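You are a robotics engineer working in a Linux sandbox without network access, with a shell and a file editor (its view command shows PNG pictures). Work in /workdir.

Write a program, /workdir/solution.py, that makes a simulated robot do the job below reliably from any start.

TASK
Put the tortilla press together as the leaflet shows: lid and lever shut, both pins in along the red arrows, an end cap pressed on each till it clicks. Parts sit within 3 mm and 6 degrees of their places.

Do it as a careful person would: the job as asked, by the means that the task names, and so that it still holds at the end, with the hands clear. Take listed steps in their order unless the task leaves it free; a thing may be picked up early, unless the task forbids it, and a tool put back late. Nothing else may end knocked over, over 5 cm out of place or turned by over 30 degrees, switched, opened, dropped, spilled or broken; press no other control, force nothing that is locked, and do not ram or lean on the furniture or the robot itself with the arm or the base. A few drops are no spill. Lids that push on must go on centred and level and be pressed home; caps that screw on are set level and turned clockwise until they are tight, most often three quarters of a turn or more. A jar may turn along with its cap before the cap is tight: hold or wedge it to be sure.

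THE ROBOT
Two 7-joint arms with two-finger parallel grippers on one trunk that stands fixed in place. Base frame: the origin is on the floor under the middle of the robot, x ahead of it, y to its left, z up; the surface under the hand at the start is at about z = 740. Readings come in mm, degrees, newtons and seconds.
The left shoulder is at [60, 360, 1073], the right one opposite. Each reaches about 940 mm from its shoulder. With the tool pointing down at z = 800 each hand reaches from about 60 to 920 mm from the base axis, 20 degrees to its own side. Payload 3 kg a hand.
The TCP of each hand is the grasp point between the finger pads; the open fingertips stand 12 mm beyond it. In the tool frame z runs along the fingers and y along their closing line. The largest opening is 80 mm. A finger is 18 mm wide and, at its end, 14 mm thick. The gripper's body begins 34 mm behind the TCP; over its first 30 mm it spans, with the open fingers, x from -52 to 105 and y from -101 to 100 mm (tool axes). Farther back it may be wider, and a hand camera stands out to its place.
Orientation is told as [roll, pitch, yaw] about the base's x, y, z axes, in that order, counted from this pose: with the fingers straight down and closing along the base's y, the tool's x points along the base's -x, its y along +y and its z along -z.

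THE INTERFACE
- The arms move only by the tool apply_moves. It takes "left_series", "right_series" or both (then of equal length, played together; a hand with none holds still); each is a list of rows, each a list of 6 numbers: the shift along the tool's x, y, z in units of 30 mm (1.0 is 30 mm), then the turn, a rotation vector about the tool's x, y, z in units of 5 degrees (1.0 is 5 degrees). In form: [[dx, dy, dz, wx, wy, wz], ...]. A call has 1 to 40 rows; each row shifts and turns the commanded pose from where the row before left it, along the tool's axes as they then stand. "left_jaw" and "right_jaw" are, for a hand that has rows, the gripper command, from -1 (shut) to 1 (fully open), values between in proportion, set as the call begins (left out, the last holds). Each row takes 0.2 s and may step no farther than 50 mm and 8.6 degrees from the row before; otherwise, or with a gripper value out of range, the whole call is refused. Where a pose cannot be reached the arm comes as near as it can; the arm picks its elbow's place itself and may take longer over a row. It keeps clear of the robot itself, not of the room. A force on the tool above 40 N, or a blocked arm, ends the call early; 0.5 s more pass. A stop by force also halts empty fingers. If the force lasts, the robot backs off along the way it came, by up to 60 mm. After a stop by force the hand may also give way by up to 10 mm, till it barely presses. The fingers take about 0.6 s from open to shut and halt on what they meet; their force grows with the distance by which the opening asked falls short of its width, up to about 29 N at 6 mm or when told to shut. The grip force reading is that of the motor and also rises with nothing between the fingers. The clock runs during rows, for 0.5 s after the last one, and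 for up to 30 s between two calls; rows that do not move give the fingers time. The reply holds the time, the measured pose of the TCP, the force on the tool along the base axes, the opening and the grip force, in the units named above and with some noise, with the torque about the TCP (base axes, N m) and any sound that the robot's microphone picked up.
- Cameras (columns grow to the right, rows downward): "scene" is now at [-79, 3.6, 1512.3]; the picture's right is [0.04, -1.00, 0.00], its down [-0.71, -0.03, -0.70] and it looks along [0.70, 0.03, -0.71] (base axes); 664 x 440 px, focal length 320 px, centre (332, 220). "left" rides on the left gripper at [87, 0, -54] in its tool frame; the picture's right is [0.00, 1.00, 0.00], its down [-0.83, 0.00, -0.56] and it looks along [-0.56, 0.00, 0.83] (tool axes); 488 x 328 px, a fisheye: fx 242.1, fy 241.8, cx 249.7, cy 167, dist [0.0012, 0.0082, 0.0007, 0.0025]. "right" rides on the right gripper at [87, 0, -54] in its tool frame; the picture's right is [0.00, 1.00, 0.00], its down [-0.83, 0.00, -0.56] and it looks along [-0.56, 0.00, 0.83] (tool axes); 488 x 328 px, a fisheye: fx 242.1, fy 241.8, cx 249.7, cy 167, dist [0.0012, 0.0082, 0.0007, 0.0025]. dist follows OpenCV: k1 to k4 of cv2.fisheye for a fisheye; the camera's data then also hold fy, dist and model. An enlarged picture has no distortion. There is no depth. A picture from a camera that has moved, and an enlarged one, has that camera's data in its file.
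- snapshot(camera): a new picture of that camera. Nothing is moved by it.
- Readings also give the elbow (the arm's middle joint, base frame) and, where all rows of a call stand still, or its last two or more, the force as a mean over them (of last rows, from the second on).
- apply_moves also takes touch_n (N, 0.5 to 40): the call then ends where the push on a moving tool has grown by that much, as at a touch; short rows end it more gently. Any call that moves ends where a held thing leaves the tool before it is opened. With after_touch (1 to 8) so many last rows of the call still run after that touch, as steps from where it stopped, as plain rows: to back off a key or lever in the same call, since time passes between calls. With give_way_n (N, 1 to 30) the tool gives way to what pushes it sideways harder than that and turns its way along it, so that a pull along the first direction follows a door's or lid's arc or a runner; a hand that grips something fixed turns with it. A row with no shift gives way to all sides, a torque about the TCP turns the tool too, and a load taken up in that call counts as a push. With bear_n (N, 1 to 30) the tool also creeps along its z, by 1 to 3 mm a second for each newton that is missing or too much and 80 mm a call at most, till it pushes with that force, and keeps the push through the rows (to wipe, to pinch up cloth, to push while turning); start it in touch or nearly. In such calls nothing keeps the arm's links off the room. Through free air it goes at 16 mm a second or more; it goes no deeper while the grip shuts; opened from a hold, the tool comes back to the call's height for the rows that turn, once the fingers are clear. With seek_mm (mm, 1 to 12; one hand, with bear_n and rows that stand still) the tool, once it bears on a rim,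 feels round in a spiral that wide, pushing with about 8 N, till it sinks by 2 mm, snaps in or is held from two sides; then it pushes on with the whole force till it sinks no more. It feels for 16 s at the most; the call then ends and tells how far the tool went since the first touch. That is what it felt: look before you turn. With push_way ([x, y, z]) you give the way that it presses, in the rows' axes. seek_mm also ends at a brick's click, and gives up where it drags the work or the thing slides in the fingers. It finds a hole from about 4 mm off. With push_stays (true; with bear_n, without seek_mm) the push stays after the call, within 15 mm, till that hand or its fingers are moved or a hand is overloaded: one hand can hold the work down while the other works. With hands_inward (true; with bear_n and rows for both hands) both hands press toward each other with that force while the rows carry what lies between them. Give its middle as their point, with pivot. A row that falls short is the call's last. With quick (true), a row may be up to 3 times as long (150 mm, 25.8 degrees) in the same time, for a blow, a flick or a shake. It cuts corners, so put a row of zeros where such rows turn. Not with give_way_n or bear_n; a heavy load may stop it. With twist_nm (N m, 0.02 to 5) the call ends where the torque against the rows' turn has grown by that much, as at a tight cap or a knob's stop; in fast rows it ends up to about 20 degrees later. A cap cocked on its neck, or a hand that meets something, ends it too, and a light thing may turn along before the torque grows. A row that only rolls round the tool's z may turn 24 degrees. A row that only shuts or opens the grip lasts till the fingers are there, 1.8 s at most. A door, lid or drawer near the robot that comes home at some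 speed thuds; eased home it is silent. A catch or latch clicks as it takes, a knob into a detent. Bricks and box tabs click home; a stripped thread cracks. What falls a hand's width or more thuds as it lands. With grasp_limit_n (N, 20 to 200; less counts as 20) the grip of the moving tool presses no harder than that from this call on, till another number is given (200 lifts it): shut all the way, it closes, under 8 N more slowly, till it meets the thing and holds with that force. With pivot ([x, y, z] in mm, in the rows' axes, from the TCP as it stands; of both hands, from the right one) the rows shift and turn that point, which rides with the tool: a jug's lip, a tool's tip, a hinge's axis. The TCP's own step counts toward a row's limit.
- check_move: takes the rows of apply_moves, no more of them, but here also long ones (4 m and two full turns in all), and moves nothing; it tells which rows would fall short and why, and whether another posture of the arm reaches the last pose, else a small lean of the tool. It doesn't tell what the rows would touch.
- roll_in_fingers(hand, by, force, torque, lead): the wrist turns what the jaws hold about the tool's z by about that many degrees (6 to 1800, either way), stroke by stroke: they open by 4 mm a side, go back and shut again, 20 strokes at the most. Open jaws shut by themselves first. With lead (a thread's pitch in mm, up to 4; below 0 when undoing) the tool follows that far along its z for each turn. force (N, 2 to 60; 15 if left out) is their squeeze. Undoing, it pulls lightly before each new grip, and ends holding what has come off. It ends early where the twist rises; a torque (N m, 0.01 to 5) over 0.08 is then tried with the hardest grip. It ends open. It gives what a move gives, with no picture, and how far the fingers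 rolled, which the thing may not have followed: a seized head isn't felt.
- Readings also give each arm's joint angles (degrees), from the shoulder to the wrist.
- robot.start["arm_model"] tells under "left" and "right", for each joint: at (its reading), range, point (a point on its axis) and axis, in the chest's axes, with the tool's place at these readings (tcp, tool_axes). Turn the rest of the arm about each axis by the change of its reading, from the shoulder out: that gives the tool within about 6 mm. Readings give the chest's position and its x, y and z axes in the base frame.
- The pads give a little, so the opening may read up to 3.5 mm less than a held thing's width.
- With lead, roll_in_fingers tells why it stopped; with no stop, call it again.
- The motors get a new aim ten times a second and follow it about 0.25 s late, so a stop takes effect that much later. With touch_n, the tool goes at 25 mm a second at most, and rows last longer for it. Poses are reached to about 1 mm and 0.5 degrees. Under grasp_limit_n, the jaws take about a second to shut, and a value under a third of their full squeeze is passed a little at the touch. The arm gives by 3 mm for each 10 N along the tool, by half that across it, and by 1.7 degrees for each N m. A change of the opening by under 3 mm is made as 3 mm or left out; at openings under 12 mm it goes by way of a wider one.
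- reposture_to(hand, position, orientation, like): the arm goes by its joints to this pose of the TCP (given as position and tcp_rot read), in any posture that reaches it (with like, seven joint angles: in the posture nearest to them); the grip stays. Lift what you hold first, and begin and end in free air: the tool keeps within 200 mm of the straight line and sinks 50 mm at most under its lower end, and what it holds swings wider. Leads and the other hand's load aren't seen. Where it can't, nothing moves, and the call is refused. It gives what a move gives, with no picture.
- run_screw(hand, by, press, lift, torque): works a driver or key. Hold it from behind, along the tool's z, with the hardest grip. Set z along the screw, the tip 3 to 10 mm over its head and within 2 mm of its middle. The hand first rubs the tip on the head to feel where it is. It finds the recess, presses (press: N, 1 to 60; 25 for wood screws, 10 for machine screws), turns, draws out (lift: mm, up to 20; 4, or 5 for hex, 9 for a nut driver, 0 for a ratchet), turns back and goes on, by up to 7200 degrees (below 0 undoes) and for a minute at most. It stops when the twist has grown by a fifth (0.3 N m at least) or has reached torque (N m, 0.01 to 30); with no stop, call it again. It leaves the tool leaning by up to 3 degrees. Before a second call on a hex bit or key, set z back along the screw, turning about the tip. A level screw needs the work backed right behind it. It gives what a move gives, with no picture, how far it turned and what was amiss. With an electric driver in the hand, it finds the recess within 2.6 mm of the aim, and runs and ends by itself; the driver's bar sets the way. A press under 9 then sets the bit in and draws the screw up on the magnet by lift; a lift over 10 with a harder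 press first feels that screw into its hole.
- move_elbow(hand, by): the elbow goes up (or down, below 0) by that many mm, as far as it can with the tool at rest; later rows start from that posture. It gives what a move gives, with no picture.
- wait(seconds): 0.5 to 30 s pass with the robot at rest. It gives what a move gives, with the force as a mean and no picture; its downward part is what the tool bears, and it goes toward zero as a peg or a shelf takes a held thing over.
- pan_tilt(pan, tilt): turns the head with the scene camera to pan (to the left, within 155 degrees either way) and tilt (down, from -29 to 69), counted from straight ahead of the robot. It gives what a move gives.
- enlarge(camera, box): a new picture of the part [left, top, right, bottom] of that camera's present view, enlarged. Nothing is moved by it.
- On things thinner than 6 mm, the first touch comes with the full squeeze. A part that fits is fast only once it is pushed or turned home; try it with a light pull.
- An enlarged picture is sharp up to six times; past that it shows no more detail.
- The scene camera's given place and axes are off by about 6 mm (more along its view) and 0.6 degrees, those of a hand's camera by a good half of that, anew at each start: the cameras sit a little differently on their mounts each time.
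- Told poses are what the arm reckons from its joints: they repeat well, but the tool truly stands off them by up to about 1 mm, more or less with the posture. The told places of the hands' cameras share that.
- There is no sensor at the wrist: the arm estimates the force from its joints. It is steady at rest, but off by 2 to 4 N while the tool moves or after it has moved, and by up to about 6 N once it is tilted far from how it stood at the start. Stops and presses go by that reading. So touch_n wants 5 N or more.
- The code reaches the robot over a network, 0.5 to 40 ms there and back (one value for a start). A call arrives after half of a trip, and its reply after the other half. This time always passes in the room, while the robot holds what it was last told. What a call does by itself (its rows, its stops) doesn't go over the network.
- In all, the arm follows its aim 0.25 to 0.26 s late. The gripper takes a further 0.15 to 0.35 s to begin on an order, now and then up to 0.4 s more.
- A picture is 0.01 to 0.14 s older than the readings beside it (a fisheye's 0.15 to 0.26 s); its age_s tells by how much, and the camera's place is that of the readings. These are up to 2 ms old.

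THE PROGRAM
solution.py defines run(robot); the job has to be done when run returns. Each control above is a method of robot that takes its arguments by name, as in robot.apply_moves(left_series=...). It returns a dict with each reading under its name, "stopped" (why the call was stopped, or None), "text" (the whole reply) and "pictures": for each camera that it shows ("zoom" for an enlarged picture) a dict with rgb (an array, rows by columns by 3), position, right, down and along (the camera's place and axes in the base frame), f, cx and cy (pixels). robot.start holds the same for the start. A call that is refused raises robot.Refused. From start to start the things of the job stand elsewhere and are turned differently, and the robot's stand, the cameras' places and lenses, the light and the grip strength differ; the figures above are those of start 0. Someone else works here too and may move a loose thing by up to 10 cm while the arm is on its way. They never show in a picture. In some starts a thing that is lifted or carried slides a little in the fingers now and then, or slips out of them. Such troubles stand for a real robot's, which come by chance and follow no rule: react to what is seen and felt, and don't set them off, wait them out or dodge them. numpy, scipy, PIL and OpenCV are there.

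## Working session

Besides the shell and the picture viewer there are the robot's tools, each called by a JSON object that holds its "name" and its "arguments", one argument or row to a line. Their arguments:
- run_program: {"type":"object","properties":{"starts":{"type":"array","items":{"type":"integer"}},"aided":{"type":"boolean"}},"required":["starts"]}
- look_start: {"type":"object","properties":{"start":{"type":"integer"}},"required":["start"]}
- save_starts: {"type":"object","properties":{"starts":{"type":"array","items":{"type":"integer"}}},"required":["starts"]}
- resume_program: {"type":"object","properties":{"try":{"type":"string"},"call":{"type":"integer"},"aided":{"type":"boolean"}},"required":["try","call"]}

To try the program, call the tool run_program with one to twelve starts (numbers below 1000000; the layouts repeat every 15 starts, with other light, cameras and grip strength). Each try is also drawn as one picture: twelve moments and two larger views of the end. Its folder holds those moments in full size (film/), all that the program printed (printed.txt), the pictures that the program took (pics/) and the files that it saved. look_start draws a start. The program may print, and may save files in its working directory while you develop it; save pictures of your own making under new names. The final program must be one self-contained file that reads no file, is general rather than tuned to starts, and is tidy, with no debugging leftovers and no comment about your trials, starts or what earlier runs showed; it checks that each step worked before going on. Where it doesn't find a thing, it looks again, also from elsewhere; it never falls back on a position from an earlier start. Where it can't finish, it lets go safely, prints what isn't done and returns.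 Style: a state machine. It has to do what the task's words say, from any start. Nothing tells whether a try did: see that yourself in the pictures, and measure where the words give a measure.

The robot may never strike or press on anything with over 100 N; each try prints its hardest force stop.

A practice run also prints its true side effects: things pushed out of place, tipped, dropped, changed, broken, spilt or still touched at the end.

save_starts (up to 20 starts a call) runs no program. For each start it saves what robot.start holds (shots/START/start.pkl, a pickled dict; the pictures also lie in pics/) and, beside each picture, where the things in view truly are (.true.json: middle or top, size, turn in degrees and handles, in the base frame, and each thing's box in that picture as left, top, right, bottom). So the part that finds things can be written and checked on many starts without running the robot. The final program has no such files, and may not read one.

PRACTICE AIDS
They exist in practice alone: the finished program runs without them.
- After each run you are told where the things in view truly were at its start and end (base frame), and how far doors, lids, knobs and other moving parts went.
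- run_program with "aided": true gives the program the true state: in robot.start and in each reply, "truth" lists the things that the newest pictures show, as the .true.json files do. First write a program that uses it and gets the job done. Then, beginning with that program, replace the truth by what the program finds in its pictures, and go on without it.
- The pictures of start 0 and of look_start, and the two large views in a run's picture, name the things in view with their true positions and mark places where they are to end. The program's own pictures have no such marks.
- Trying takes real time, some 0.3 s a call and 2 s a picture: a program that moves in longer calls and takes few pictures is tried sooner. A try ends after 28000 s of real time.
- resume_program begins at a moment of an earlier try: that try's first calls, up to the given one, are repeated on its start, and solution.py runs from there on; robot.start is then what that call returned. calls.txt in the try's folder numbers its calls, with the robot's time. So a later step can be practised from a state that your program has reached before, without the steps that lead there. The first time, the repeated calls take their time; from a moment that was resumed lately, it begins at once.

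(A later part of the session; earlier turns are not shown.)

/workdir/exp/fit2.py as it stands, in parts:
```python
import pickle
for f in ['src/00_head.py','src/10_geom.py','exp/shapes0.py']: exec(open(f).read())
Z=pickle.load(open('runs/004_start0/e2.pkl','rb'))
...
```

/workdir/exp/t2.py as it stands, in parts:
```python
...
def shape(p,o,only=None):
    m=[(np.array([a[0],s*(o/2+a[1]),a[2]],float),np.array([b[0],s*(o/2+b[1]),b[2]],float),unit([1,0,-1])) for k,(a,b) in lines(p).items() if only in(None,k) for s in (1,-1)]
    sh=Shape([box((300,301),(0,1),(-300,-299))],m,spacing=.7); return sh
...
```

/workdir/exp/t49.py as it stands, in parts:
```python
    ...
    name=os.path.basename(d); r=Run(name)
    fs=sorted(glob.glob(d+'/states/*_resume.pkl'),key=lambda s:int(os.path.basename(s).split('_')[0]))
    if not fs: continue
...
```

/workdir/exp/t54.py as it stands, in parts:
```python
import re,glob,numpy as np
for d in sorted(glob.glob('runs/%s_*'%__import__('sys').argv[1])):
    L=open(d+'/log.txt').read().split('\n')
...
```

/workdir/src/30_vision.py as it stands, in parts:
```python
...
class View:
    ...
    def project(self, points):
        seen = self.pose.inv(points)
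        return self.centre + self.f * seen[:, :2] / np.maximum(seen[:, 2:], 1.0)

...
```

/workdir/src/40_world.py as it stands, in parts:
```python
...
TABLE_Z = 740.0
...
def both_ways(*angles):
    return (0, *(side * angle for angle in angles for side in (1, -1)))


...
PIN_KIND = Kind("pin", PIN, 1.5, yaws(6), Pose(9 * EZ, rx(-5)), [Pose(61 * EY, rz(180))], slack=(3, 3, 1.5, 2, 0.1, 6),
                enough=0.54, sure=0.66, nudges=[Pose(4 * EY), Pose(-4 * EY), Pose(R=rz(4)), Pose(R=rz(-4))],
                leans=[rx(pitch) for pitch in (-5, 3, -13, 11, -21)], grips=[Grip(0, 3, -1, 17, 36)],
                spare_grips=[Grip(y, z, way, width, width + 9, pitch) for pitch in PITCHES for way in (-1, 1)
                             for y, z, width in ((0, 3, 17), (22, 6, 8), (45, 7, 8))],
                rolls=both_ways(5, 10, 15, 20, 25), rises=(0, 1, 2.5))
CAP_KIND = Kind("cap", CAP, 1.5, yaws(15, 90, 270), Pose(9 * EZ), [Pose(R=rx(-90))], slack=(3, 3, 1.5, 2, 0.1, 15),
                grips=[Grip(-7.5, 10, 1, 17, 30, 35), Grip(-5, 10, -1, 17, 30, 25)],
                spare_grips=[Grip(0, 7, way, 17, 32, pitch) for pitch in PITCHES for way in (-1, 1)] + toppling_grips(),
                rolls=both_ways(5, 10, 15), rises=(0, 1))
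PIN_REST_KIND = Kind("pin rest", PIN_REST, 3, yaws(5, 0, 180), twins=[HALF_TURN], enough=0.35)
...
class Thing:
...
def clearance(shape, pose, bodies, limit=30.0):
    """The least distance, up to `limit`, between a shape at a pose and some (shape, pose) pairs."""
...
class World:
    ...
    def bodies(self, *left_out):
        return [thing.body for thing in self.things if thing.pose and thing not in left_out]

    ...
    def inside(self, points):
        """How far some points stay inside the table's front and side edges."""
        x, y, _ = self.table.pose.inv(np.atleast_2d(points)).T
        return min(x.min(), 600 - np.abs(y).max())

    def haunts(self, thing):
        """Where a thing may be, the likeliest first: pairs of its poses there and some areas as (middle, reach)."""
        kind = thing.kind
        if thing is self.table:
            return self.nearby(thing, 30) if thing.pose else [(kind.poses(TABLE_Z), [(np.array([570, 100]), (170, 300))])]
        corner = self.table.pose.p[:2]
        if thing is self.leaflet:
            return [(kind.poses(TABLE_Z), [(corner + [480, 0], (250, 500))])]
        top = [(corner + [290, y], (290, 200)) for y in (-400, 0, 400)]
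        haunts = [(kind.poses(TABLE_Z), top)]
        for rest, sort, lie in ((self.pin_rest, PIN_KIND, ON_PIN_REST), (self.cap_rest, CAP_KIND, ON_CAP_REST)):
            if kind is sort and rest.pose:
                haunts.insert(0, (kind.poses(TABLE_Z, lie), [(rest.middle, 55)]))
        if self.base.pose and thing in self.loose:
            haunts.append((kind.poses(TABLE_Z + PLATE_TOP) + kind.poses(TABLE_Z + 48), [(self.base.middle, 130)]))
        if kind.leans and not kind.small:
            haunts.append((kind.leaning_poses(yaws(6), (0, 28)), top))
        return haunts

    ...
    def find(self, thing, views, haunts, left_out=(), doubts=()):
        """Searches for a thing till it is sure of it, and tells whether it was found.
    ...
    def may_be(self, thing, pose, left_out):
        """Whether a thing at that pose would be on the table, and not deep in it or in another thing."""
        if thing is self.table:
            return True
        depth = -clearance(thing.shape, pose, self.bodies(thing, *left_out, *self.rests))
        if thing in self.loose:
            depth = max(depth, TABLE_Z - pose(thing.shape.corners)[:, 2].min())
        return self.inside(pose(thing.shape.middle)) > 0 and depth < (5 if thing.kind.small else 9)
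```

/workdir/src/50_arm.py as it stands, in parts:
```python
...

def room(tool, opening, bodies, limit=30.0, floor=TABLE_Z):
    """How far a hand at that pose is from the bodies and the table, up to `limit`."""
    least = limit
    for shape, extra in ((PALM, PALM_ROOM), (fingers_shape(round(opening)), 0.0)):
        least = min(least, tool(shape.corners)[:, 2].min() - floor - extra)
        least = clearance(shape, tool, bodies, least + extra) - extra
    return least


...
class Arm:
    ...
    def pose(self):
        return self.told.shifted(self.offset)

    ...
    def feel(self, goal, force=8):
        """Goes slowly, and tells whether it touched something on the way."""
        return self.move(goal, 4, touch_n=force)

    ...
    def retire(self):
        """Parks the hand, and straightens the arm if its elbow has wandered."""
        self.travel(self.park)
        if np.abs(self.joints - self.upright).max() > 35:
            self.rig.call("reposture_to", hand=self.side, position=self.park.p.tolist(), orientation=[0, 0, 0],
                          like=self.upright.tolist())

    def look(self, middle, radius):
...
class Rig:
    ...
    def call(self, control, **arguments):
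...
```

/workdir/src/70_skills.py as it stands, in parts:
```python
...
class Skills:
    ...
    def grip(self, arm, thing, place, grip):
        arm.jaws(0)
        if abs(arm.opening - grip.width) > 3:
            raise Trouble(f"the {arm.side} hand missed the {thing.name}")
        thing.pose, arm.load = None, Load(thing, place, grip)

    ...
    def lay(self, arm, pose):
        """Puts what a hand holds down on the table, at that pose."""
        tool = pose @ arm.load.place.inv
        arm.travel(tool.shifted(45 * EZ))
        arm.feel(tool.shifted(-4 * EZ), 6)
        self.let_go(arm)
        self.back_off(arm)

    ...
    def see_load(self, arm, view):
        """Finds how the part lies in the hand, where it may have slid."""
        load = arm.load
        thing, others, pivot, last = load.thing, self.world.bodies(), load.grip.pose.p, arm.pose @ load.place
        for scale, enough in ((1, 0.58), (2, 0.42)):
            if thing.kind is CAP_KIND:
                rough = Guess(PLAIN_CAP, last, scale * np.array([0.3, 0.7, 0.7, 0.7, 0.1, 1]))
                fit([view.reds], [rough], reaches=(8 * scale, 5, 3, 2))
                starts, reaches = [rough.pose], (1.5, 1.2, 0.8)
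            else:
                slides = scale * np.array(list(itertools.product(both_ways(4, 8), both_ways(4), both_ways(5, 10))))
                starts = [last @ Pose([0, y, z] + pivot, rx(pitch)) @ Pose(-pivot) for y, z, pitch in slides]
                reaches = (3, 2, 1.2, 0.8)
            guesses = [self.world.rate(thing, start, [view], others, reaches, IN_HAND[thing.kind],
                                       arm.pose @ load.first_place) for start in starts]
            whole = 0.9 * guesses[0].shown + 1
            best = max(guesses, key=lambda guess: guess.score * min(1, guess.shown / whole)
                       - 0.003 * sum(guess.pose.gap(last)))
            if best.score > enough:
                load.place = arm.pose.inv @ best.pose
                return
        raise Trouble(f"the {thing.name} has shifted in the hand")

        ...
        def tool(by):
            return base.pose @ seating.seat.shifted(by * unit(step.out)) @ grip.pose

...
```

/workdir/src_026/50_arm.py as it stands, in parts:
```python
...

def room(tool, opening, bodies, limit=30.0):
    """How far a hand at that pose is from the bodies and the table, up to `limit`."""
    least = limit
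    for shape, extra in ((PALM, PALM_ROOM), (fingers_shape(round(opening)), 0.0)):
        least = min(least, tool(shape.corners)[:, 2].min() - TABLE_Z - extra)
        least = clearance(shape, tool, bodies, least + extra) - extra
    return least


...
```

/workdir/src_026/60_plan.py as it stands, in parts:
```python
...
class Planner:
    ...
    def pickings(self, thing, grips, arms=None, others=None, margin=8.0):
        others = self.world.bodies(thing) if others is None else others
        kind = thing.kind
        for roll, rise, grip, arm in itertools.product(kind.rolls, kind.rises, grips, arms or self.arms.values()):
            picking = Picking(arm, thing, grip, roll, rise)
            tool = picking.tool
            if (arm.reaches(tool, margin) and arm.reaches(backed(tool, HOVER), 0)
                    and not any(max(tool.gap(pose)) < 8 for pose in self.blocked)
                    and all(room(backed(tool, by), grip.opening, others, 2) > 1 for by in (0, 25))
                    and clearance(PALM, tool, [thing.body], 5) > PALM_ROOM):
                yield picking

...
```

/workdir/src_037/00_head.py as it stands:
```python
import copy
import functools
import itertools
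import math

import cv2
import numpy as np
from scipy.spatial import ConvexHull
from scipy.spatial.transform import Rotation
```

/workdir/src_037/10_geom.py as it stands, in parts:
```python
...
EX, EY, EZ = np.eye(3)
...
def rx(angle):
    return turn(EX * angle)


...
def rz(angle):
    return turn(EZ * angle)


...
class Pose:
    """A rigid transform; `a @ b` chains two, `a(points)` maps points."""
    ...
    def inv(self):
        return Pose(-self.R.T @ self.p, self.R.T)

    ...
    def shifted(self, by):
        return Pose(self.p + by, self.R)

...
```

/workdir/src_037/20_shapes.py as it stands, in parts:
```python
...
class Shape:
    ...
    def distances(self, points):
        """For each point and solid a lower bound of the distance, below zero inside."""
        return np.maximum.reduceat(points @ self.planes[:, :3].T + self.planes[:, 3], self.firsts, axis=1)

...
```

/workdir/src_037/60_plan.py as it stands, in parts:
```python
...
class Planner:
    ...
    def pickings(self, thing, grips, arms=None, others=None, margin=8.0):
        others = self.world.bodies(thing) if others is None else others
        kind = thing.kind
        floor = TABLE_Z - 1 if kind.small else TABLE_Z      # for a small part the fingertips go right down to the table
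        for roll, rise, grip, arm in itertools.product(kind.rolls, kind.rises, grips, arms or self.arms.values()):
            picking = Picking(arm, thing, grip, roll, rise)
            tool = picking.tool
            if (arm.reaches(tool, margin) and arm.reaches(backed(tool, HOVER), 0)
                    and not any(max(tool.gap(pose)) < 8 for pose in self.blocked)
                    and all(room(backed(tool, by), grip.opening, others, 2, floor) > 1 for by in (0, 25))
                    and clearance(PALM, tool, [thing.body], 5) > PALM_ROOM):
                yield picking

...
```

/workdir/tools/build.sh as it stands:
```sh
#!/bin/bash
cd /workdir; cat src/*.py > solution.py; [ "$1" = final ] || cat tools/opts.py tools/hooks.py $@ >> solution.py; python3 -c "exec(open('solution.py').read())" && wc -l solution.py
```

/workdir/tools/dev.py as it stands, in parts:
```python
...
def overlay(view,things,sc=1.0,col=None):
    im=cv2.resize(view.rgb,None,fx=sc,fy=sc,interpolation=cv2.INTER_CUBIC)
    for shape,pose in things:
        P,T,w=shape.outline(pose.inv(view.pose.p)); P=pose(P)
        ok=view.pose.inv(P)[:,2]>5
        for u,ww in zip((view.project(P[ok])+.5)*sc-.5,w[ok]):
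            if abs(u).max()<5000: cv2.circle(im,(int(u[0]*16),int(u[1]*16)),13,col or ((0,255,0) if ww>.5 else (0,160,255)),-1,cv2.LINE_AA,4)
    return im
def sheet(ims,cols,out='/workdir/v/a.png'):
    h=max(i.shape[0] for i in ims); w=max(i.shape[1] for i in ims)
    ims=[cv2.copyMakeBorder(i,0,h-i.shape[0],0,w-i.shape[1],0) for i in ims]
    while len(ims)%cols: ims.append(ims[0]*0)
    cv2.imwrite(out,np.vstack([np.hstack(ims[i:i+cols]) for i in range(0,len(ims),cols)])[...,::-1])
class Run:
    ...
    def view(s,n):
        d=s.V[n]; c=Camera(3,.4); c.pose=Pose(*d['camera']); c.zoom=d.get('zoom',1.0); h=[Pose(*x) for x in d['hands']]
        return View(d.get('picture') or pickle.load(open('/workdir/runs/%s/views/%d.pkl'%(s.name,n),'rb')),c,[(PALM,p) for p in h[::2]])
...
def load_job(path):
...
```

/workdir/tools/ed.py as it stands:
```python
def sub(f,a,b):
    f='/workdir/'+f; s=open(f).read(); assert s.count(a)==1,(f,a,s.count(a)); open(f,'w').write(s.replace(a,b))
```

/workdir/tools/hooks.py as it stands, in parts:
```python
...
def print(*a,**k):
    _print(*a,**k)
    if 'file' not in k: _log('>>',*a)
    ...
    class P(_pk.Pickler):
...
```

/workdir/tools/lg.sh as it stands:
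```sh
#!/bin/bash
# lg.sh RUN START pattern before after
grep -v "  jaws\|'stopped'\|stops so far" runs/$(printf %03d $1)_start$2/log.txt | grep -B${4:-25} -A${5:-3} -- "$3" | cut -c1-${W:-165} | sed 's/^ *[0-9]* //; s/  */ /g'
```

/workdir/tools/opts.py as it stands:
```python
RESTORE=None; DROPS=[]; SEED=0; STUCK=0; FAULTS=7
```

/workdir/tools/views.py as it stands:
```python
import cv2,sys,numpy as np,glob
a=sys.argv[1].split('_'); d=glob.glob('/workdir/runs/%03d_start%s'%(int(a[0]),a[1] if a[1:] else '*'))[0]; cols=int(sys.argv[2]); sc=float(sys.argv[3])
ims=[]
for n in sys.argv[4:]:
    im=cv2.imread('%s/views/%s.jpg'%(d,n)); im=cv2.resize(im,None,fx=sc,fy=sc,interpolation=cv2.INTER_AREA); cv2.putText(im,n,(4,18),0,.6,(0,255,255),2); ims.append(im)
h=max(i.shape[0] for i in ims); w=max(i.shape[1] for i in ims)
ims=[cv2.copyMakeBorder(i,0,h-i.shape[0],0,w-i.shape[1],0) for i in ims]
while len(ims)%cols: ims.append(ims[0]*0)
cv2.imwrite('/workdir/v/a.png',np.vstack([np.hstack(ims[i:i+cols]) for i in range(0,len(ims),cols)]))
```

```bash
cd /workdir && python3 - <<'E'
import sys; sys.path.insert(0,'tools')
from ed import sub
sub('src/60_plan.py','''        kind = thing.kind
        floor = TABLE_Z - 1 if kind.small else TABLE_Z      # for a small part the fingertips go right down to the table
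''','''        kind = thing.kind
''')
sub('src/60_plan.py','grip.opening, others, 2, floor) > 1','grip.opening, others, 2) > 1')
sub('src/50_arm.py','def room(tool, opening, bodies, limit=30.0, floor=TABLE_Z):','def room(tool, opening, bodies, limit=30.0):')
sub('src/50_arm.py','[:, 2].min() - floor - extra)','[:, 2].min() - TABLE_Z - extra)')
sub('src/40_world.py','rises=(0, 1, 2.5))','rises=(0, 1, 2.8, 4))')
sub('src/40_world.py','rolls=both_ways(5, 10, 15), rises=(0, 1))','rolls=both_ways(5, 10, 15), rises=(0, 1, 2))')
sub('src/70_skills.py','''        arm.feel(tool.shifted(-4 * EZ), 6)
''','''        arm.feel(tool.shifted((1.5 - room(tool, arm.opening, [], 5.5)) * EZ), 6)
''')
sub('src/70_skills.py','''        """Puts what a hand holds down on the table, at that pose."""''','''        """Puts what a hand holds down on the table, at that pose; the fingertips stay off the table."""''')
sub('src/70_skills.py','starts, reaches = [rough.pose], (1.5, 1.2, 0.8)','starts, reaches = [rough.pose, last], (1.5, 1.2, 0.8)')
sub('src/50_arm.py','''            self.rig.call("reposture_to", hand=self.side, position=self.park.p.tolist(), orientation=[0, 0, 0],
                          like=self.upright.tolist())
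''','''            with contextlib.suppress(Trouble):      # if the other arm is in the way, the next time will do
                self.rig.call("reposture_to", hand=self.side, position=self.park.p.tolist(), orientation=[0, 0, 0],
                              like=self.upright.tolist())
''')
sub('src/00_head.py','import copy\n','import contextlib\nimport copy\n')
E
cat > exp/t58.py <<'E'
import sys; sys.path.insert(0,'tools')
from dev import *
j=load_job('043_start125/states/283_put_aside.pkl'); w=j.world; P=j.planner
for kind,lies in ((PIN_KIND,[Pose([620,-400,z],rz(y)@rx(p)) for z in (748.6,749,749.4) for y,p in ((90,-5),(120,-6.5))]),
                  (CAP_KIND,[Pose([620,430,z],rz(180)@rx(p)) for z in (748.6,749.3) for p in (0,-90)])):
    for lie in lies:
        t=Thing(kind,lie); o=[]
        for grips in (kind.grips,kind.spare_grips):
            k=next(P.pickings(t,grips,others=[]),None)
            o.append(k and (grips.index(k.grip),k.roll,k.rise,round(room(k.tool,k.grip.opening,[]),1)))
        print(kind.name,lie,o)
E
OMP_NUM_THREADS=1 python3 exp/t58.py; W=140 tools/lg.sh 43 122 "mm aside and" 14 0; W=140 tools/lg.sh 37 96 "mm aside and" 5 0;  W=140 tools/lg.sh 41 104 "pin is out of reach" 22 0
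```

```text
pin (620.0, -400.0, 748.6 | -5.0, 0.0, 90.0) [(0, 0, 2.8, np.float64(1.6)), (0, 0, 2.8, np.float64(1.6))]
pin (620.0, -400.0, 748.6 | -6.5, 0.0, 120.0) [None, (3, 0, 2.8, np.float64(1.4))]
pin (620.0, -400.0, 749.0 | -5.0, 0.0, 90.0) [(0, 0, 2.8, np.float64(2.0)), (1, 0, 1, np.float64(1.3))]
pin (620.0, -400.0, 749.0 | -6.5, 0.0, 120.0) [None, (3, 0, 2.8, np.float64(1.8))]
pin (620.0, -400.0, 749.4 | -5.0, 0.0, 90.0) [(0, 0, 2.8, np.float64(2.4)), (1, 0, 1, np.float64(1.7))]
pin (620.0, -400.0, 749.4 | -6.5, 0.0, 120.0) [None, (10, 0, 1, np.float64(1.3))]
cap (620.0, 430.0, 748.6 | 0.0, 0.0, 180.0) [(0, 0, 0, np.float64(3.6)), (0, 0, 0, np.float64(3.6))]
cap (620.0, 430.0, 748.6 | -90.0, 0.0, 180.0) [None, (14, 0, 0, np.float64(2.1))]
cap (620.0, 430.0, 749.3 | 0.0, 0.0, 180.0) [(0, 0, 0, np.float64(4.3)), (0, 0, 0, np.float64(4.3))]
cap (620.0, 430.0, 749.3 | -90.0, 0.0, 180.0) [None, (14, 0, 0, np.float64(2.8))]
 load (0.1, 1.6, -3.9 | 4.4, 0.0, 0.1) lid truth-est [ 0.9 -0.2 -1.1] basez 740.2
 fit v[27] BASE 0.64 240mm d(0.3,0.0)
 ears [-0.3 -1.4 0.6]
 feel left (703.8, 108.4, 794.4 | -179.8, 4.3, -10.1) touch e [-0.1 0.2 3.2] F [-0.03 -0.38 6.07]
CHECK done 0 call 140 MB 191
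 travel left (683.1, 87.2, 920.1 | -180.0, 0.0, -155.1) e [-0. -0.3 -0.5]
 travel left (691.6, 135.3, 920.1 | 180.0, 0.0, 134.9) e [-0.5 0.6 0.6]
 fit v[28, 29] BASE 0.72 1314mm d(1.4,0.0) LID 0.70 1571mm d(1.2,0.6)
 fit v[28, 29] BASE 0.72 1330mm d(0.3,0.0) LID 0.70 1569mm d(0.1,0.2)
 press (665.3, 115.2, 739.5 | 0.1, 0.3, -100.0) truth-est [ 0.8 -0.3 0.5]
 fit v[28, 29] BASE 0.80 1154mm d(0.2,0.0) LID 0.79 1758mm d(2.6,0.5)
 fit v[28, 29] BASE 0.80 1161mm d(0.2,0.0) LID 0.79 1759mm d(0.1,0.1)
 press (665.3, 115.2, 739.5 | 0.1, 0.3, -100.0) truth-est [ 0.8 -0.3 0.5]
 seated lid True (-0.1, -2.5, 28.9 | -0.2, -0.1, -0.4) [0.6 2.5 0.5]
>> Setback: the lid is 0.6 mm out, 2.5 mm aside and 0.5 degrees off.
 travel right (633.6, 177.4, 904.5 | 180.0, 0.0, 132.2) e [0.7 0.1 1.1]
 fit v[81, 82] BASE 0.76 1674mm d(1.6,0.2) LID 0.76 1205mm d(0.4,0.5) PIN 0.76 151mm d(1.4,0.0) CAP 0.00 0mm d(0.0,0.0) LEVER 0.56 8
 fit v[81, 82] BASE 0.77 1778mm d(0.4,0.1) LID 0.76 1059mm d(1.3,0.1) PIN 0.79 155mm d(1.5,0.2) CAP 0.00 0mm d(1.7,0.2) LEVER 0.56 8
 press (724.1, 113.1, 739.7 | 0.0, -0.0, -123.0) truth-est [-2.3 0.3 0.3] (0.6, 0.2, 27.7 | -0.0, -0.0, -0.4)
 seated lever True (0.1, -103.2, 60.1 | -0.3, -0.2, -0.3) [-0.9 2.8 0.5]
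>> Setback: the lever is -0.9 mm out, 2.8 mm aside and 0.5 degrees off.
 fit v[59, 60] PIN 0.56 177mm d(3.1,0.9)
 fit v[59, 60] PIN 0.60 159mm d(0.9,1.6)
 fit v[59, 60] PIN 0.49 225mm d(2.0,4.9)
 fit v[59, 60] PIN 0.41 171mm d(2.9,3.5)
 fit v[59, 60] PIN 0.51 97mm d(3.2,2.1)
 fit v[59, 60] PIN 0.49 114mm d(0.8,0.7)
 fit v[59, 60] PIN 0.51 85mm d(0.5,0.8)
 fit v[59, 60] PIN 0.52 154mm d(1.9,0.7)
 fit v[59, 60] PIN 0.46 68mm d(0.6,3.6)
 fit v[59, 60] PIN 0.67 126mm d(2.0,1.6)
 fit v[59, 60] PIN 0.67 130mm d(0.0,0.0)
 fit v[59, 60] PIN 0.62 205mm d(2.5,4.4)
 fit v[59, 60] PIN 0.67 122mm d(4.0,0.3)
 fit v[59, 60] PIN 0.68 128mm d(0.0,3.9)
 fit v[59, 60] PIN 0.68 130mm d(0.0,3.9)
 fit v[60] PIN 0.75 69mm d(0.1,0.1)
 at pin (730.2, 8.3, 748.9 | -5.3, -0.0, -6.0) truth-est [-13.4 -1.5 23.9]
 fit v[59, 60] PIN_REST 0.77 1562mm d(0.8,0.2)
 fit v[59, 60] PIN_REST 0.77 1562mm d(0.0,0.0)
 fit v[59, 60] PIN_REST 0.62 1548mm d(1.0,0.1)
 fit v[59, 60] PIN_REST 0.62 1548mm d(0.1,0.0)
FERRY done 4 call 364 MB 222
>> Setback: the pin is out of reach.
```

```bash
cd /workdir && grep -v "  jaws\|stopped'" runs/041_start104/log.txt | grep -B75 "pin is out of reach" | grep -v "fit v" | cut -c1-150 | sed 's/^ *[0-9]* //; s/  */ /g'; ls runs/041_start104/states | sort -n | tr '\n' ' '; cat > exp/t59.py <<'E'
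import sys; sys.path.insert(0,'tools')
from dev import *
j=load_job('041_start104/states/359_fetch.pkl') if os.path.exists('runs/041_start104/states/359_fetch.pkl') else None
if j: print([(t.name,t.pose) for t in j.world.things], j.part.pose)
E
python3 exp/t59.py; python3 tools/views.py 41_104 2 1 59 60
```

```text
 ears [ 0.5 -0.1 0.5]
 feel right (593.4, 170.2, 840.0 | -179.3, 4.2, 160.8) e [-0.4 0.1 0.2] F [ 0.4 0.04 -0.91]
 load (-0.3, 0.7, 2.0 | -6.3, -0.3, -0.5) lever truth-est [-0.5 1.4 2.8] basez 740.2
 ears [0.5 0.1 0.5]
 load (-0.0, 0.7, 2.1 | -3.7, -0.1, 0.1) lever truth-est [-0.3 0.4 -1.7] basez 740.3
 ears [0.5 0. 0.5]
 load (-0.3, 0.4, 2.1 | -5.9, -0.5, -0.4) lever truth-est [-0.8 0.8 1.7] basez 740.3
 ears [0.4 0.1 0.5]
 feel right (595.5, 169.0, 808.6 | 179.5, 6.1, 161.7) e [-0.2 0.2 0.8] F [ 0.34 -0.07 0.28]
CHECK done 3 call 352 MB 222
 travel right (551.2, 158.3, 937.7 | -180.0, 0.0, -163.8) e [ 0.1 -0.3 0. ]
 travel right (556.6, 193.9, 937.7 | 180.0, 0.0, 146.2) e [-0.1 0.6 0. ]
 press (649.7, 151.1, 740.4 | 0.2, 0.1, -108.6) truth-est [-0.6 0.6 -0.4] (0.4, -0.0, 27.9 | -0.0, -0.0, -0.7)
 seated lever True (-0.1, -100.3, 60.1 | -0.0, -0.1, -0.2) [-0.9 0.1 0.2]
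PLAN done 4 call 358 MB 222
FETCH done 4 call 358 MB 222
 travel right (719.3, 20.9, 860.0 | -180.0, 0.0, -150.0) e [-0.2 -0.8 0.4]
 travel right (716.6, 41.4, 860.0 | 180.0, 0.0, 165.1) e [-0.3 0. -0.1]
 at pin (730.2, 8.3, 748.9 | -5.3, -0.0, -6.0) truth-est [-13.4 -1.5 23.9]
FERRY done 4 call 364 MB 222
>> Setback: the pin is out of reach.
0_survey.pkl 11_calibrate.pkl 47_survey.pkl 56_calibrate.pkl 56_resume.pkl 59_move_base.pkl 59_plan.pkl 88_fetch.pkl 88_plan.pkl 119_set_down.pkl 138_check.pkl 144_fetch.pkl 144_plan.pkl 175_insert_pin.pkl 198_push_pin.pkl 211_check.pkl 217_fetch.pkl 217_plan.pkl 245_put_cap.pkl 283_check.pkl 290_fetch.pkl 290_plan.pkl 324_set_down.pkl 352_check.pkl 358_fetch.pkl 358_plan.pkl 364_ferry.pkl 364_recover.pkl 364_survey.pkl 373_calibrate.pkl 373_resume.pkl 376_check.pkl 376_plan.pkl 383_fetch.pkl 383_plan.pkl 412_insert_pin.pkl 435_push_pin.pkl 448_check.pkl 454_fetch.pkl 454_plan.pkl 482_put_cap.pkl 525_check.pkl 532_centre.pkl 532_plan.pkl 538_finish.pkl 
```

```bash
cd /workdir && cat > exp/t59.py <<'E'
import sys; sys.path.insert(0,'tools')
from dev import *
for s in ('56_resume','358_fetch','383_fetch'):
    j=load_job('041_start104/states/%s.pkl'%s)
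    print([(t.name,t.pose) for t in j.world.things if 'pin' in t.name])
j=load_job('041_start104/states/56_resume.pkl'); r=Run('041_start104')
import re
ns=[i for i,d in enumerate(r.V) if 'TABLE' in d['last']]; print(ns)
v=r.view(ns[1]); px=v.project(np.array([[754,33,760.]]))[0].astype(int)
im=overlay(v,[t.body for t in j.world.things if 'pin' in t.name],4)
a=im[4*px[1]-244:4*px[1]+244,4*px[0]-244:4*px[0]+244]
sheet([a]+[cv2.imread('runs/041_start104/views/%d.jpg'%n)[...,::-1] for n in (59,60)],3)
E
python3 exp/t59.py
```

```text
[('pin rest', (754.5, 31.1, 740.0 | -0.0, 0.0, -2.2)), ('pin', (789.9, 1.8, 769.6 | 0.3, 0.0, -1.6)), ('pin', (741.3, 4.1, 749.1 | -5.4, 0.3, -2.7))]
[('pin rest', (754.4, 31.7, 740.0 | -0.0, 0.0, -2.3)), ('pin', (741.3, 4.1, 749.1 | -5.4, 0.3, -2.7))]
[('pin rest', (755.6, 31.0, 740.0 | -0.0, 0.0, -1.9)), ('pin', (741.7, 4.2, 749.0 | -5.4, 0.3, -2.8))]
[1, 15, 62]
```

View /workdir/v/a.png

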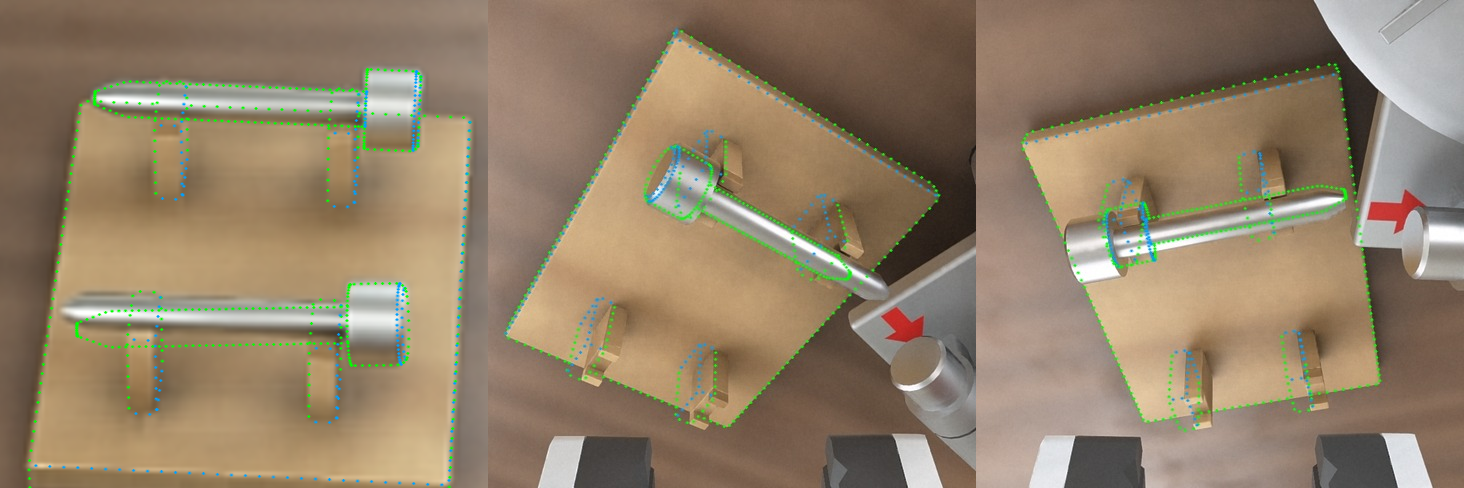

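```bash
cd /workdir && python3 - <<'E'
import sys; sys.path.insert(0,'tools')
from ed import sub
sub('src/40_world.py','''        depth = -clearance(thing.shape, pose, self.bodies(thing, *left_out, *self.rests))
        if thing in self.loose:
            depth = max(depth, TABLE_Z - pose(thing.shape.corners)[:, 2].min())
        return self.inside(pose(thing.shape.middle)) > 0 and depth < (5 if thing.kind.small else 9)
''','''        corners = pose(thing.shape.corners)
        in_plates = (-rest.shape.distances(rest.pose.inv(corners))[:, 0].min() for rest in self.rests if rest.pose)
        if thing.kind.small and max(in_plates, default=0) > 3:
            return False
        depth = -clearance(thing.shape, pose, self.bodies(thing, *left_out, *self.rests))
        if thing in self.loose:
            depth = max(depth, TABLE_Z - corners[:, 2].min())
        return self.inside(pose(thing.shape.middle)) > 0 and depth < (5 if thing.kind.small else 9)
''')
E
cat > exp/t60.py <<'E'
import sys; sys.path.insert(0,'tools')
from dev import *
# re-find small parts in the calibrated overview of each run
for d in sorted(glob.glob('runs/%s_*'%sys.argv[1])):
    name=d[5:]; r=Run(name); st=sorted(glob.glob(d+'/states/*_resume.pkl'),key=lambda p:int(os.path.basename(p).split('_')[0]))[0]
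    j=load_job(st[5:]); w=j.world
    ns=[i for i,x in enumerate(r.V) if 'TABLE' in x['last']]; v=r.view(ns[1]); v.hands=[]
    small=[t for t in w.things if t.kind.small]; old=[t.pose for t in small]
    for t in small: t.pose=None
    for t in small: w.find(t,[v],w.haunts(t))
    print(name,[p and round(p.p[2]) for p in old],[t.pose and round(t.pose.p[2]) for t in small],flush=True)
E
(OMP_NUM_THREADS=1 python3 exp/t60.py 041 > v/o1.txt &  OMP_NUM_THREADS=1 python3 exp/t60.py 043 > v/o2.txt; wait); cat v/o1.txt v/o2.txt
```

```text
041_start102 [770, 769, 770, 769] [770, 769, 770, 769]
041_start103 [770, 769, 770, 769] [770, 769, 770, 769]
041_start104 [770, 769, 749, 769] [770, 769, 770, 769]
041_start105 [769, 769, 770, 769] [769, 769, 770, 769]
041_start106 [770, 769, 770, 769] [770, 769, 770, 769]
041_start107 [770, 769, 770, 769] [770, 769, 770, 769]
041_start108 [771, 769, 770, 769] [771, 769, 770, 769]
041_start109 [769, 769, 770, 769] [769, 769, 770, 769]
041_start110 [770, 769, 770, 769] [770, 769, 770, 769]
041_start111 [770, 769, 770, 769] [770, 769, 770, 769]
041_start112 [769, 769, 770, 769] [769, 769, 770, 769]
041_start113 [770, 769, 769, 769] [770, 769, 769, 769]
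043_start114 [770, 769, 770, 769] [770, 769, 770, 769]
043_start115 [769, 769, 770, 769] [769, 769, 770, 769]
043_start116 [769, 769, 770, 769] [769, 769, 770, 769]
043_start117 [770, 769, 769, 769] [770, 769, 769, 769]
043_start118 [769, 769, 770, 769] [769, 769, 770, 769]
043_start119 [770, 769, 749, 769] [770, 769, 769, 769]
043_start120 [770, 769, 770, 769] [770, 769, 770, 769]
043_start121 [770, 769, 770, 769] [770, 769, 770, 769]
043_start122 [770, 769, 770, 769] [770, 769, 770, 769]
043_start123 [770, 769, 770, 769] [770, 769, 770, 769]
043_start124 [770, 769, 770, 769] [770, 769, 770, 769]
043_start125 [770, 769, 770, 769] [770, 769, 770, 769]
```

```bash
cd /workdir && echo "RESTORE=None; DROPS=[]; SEED=0; STUCK=0; FAULTS=0" > tools/opts.py && tools/build.sh && rm -rf src_044 && cp -r src src_044 && cat tools/sum.sh
```

```text
2325 solution.py
#!/bin/bash
cd /workdir; for d in runs/$(printf %03d $1)_start*; do echo "${d#runs/} $(grep -o 'MB [0-9]*' $d/log.txt | tail -n1) $(tail -n1 $d/log.txt | cut -c1-24) $(grep -c touch $d/log.txt) touches"; done
```

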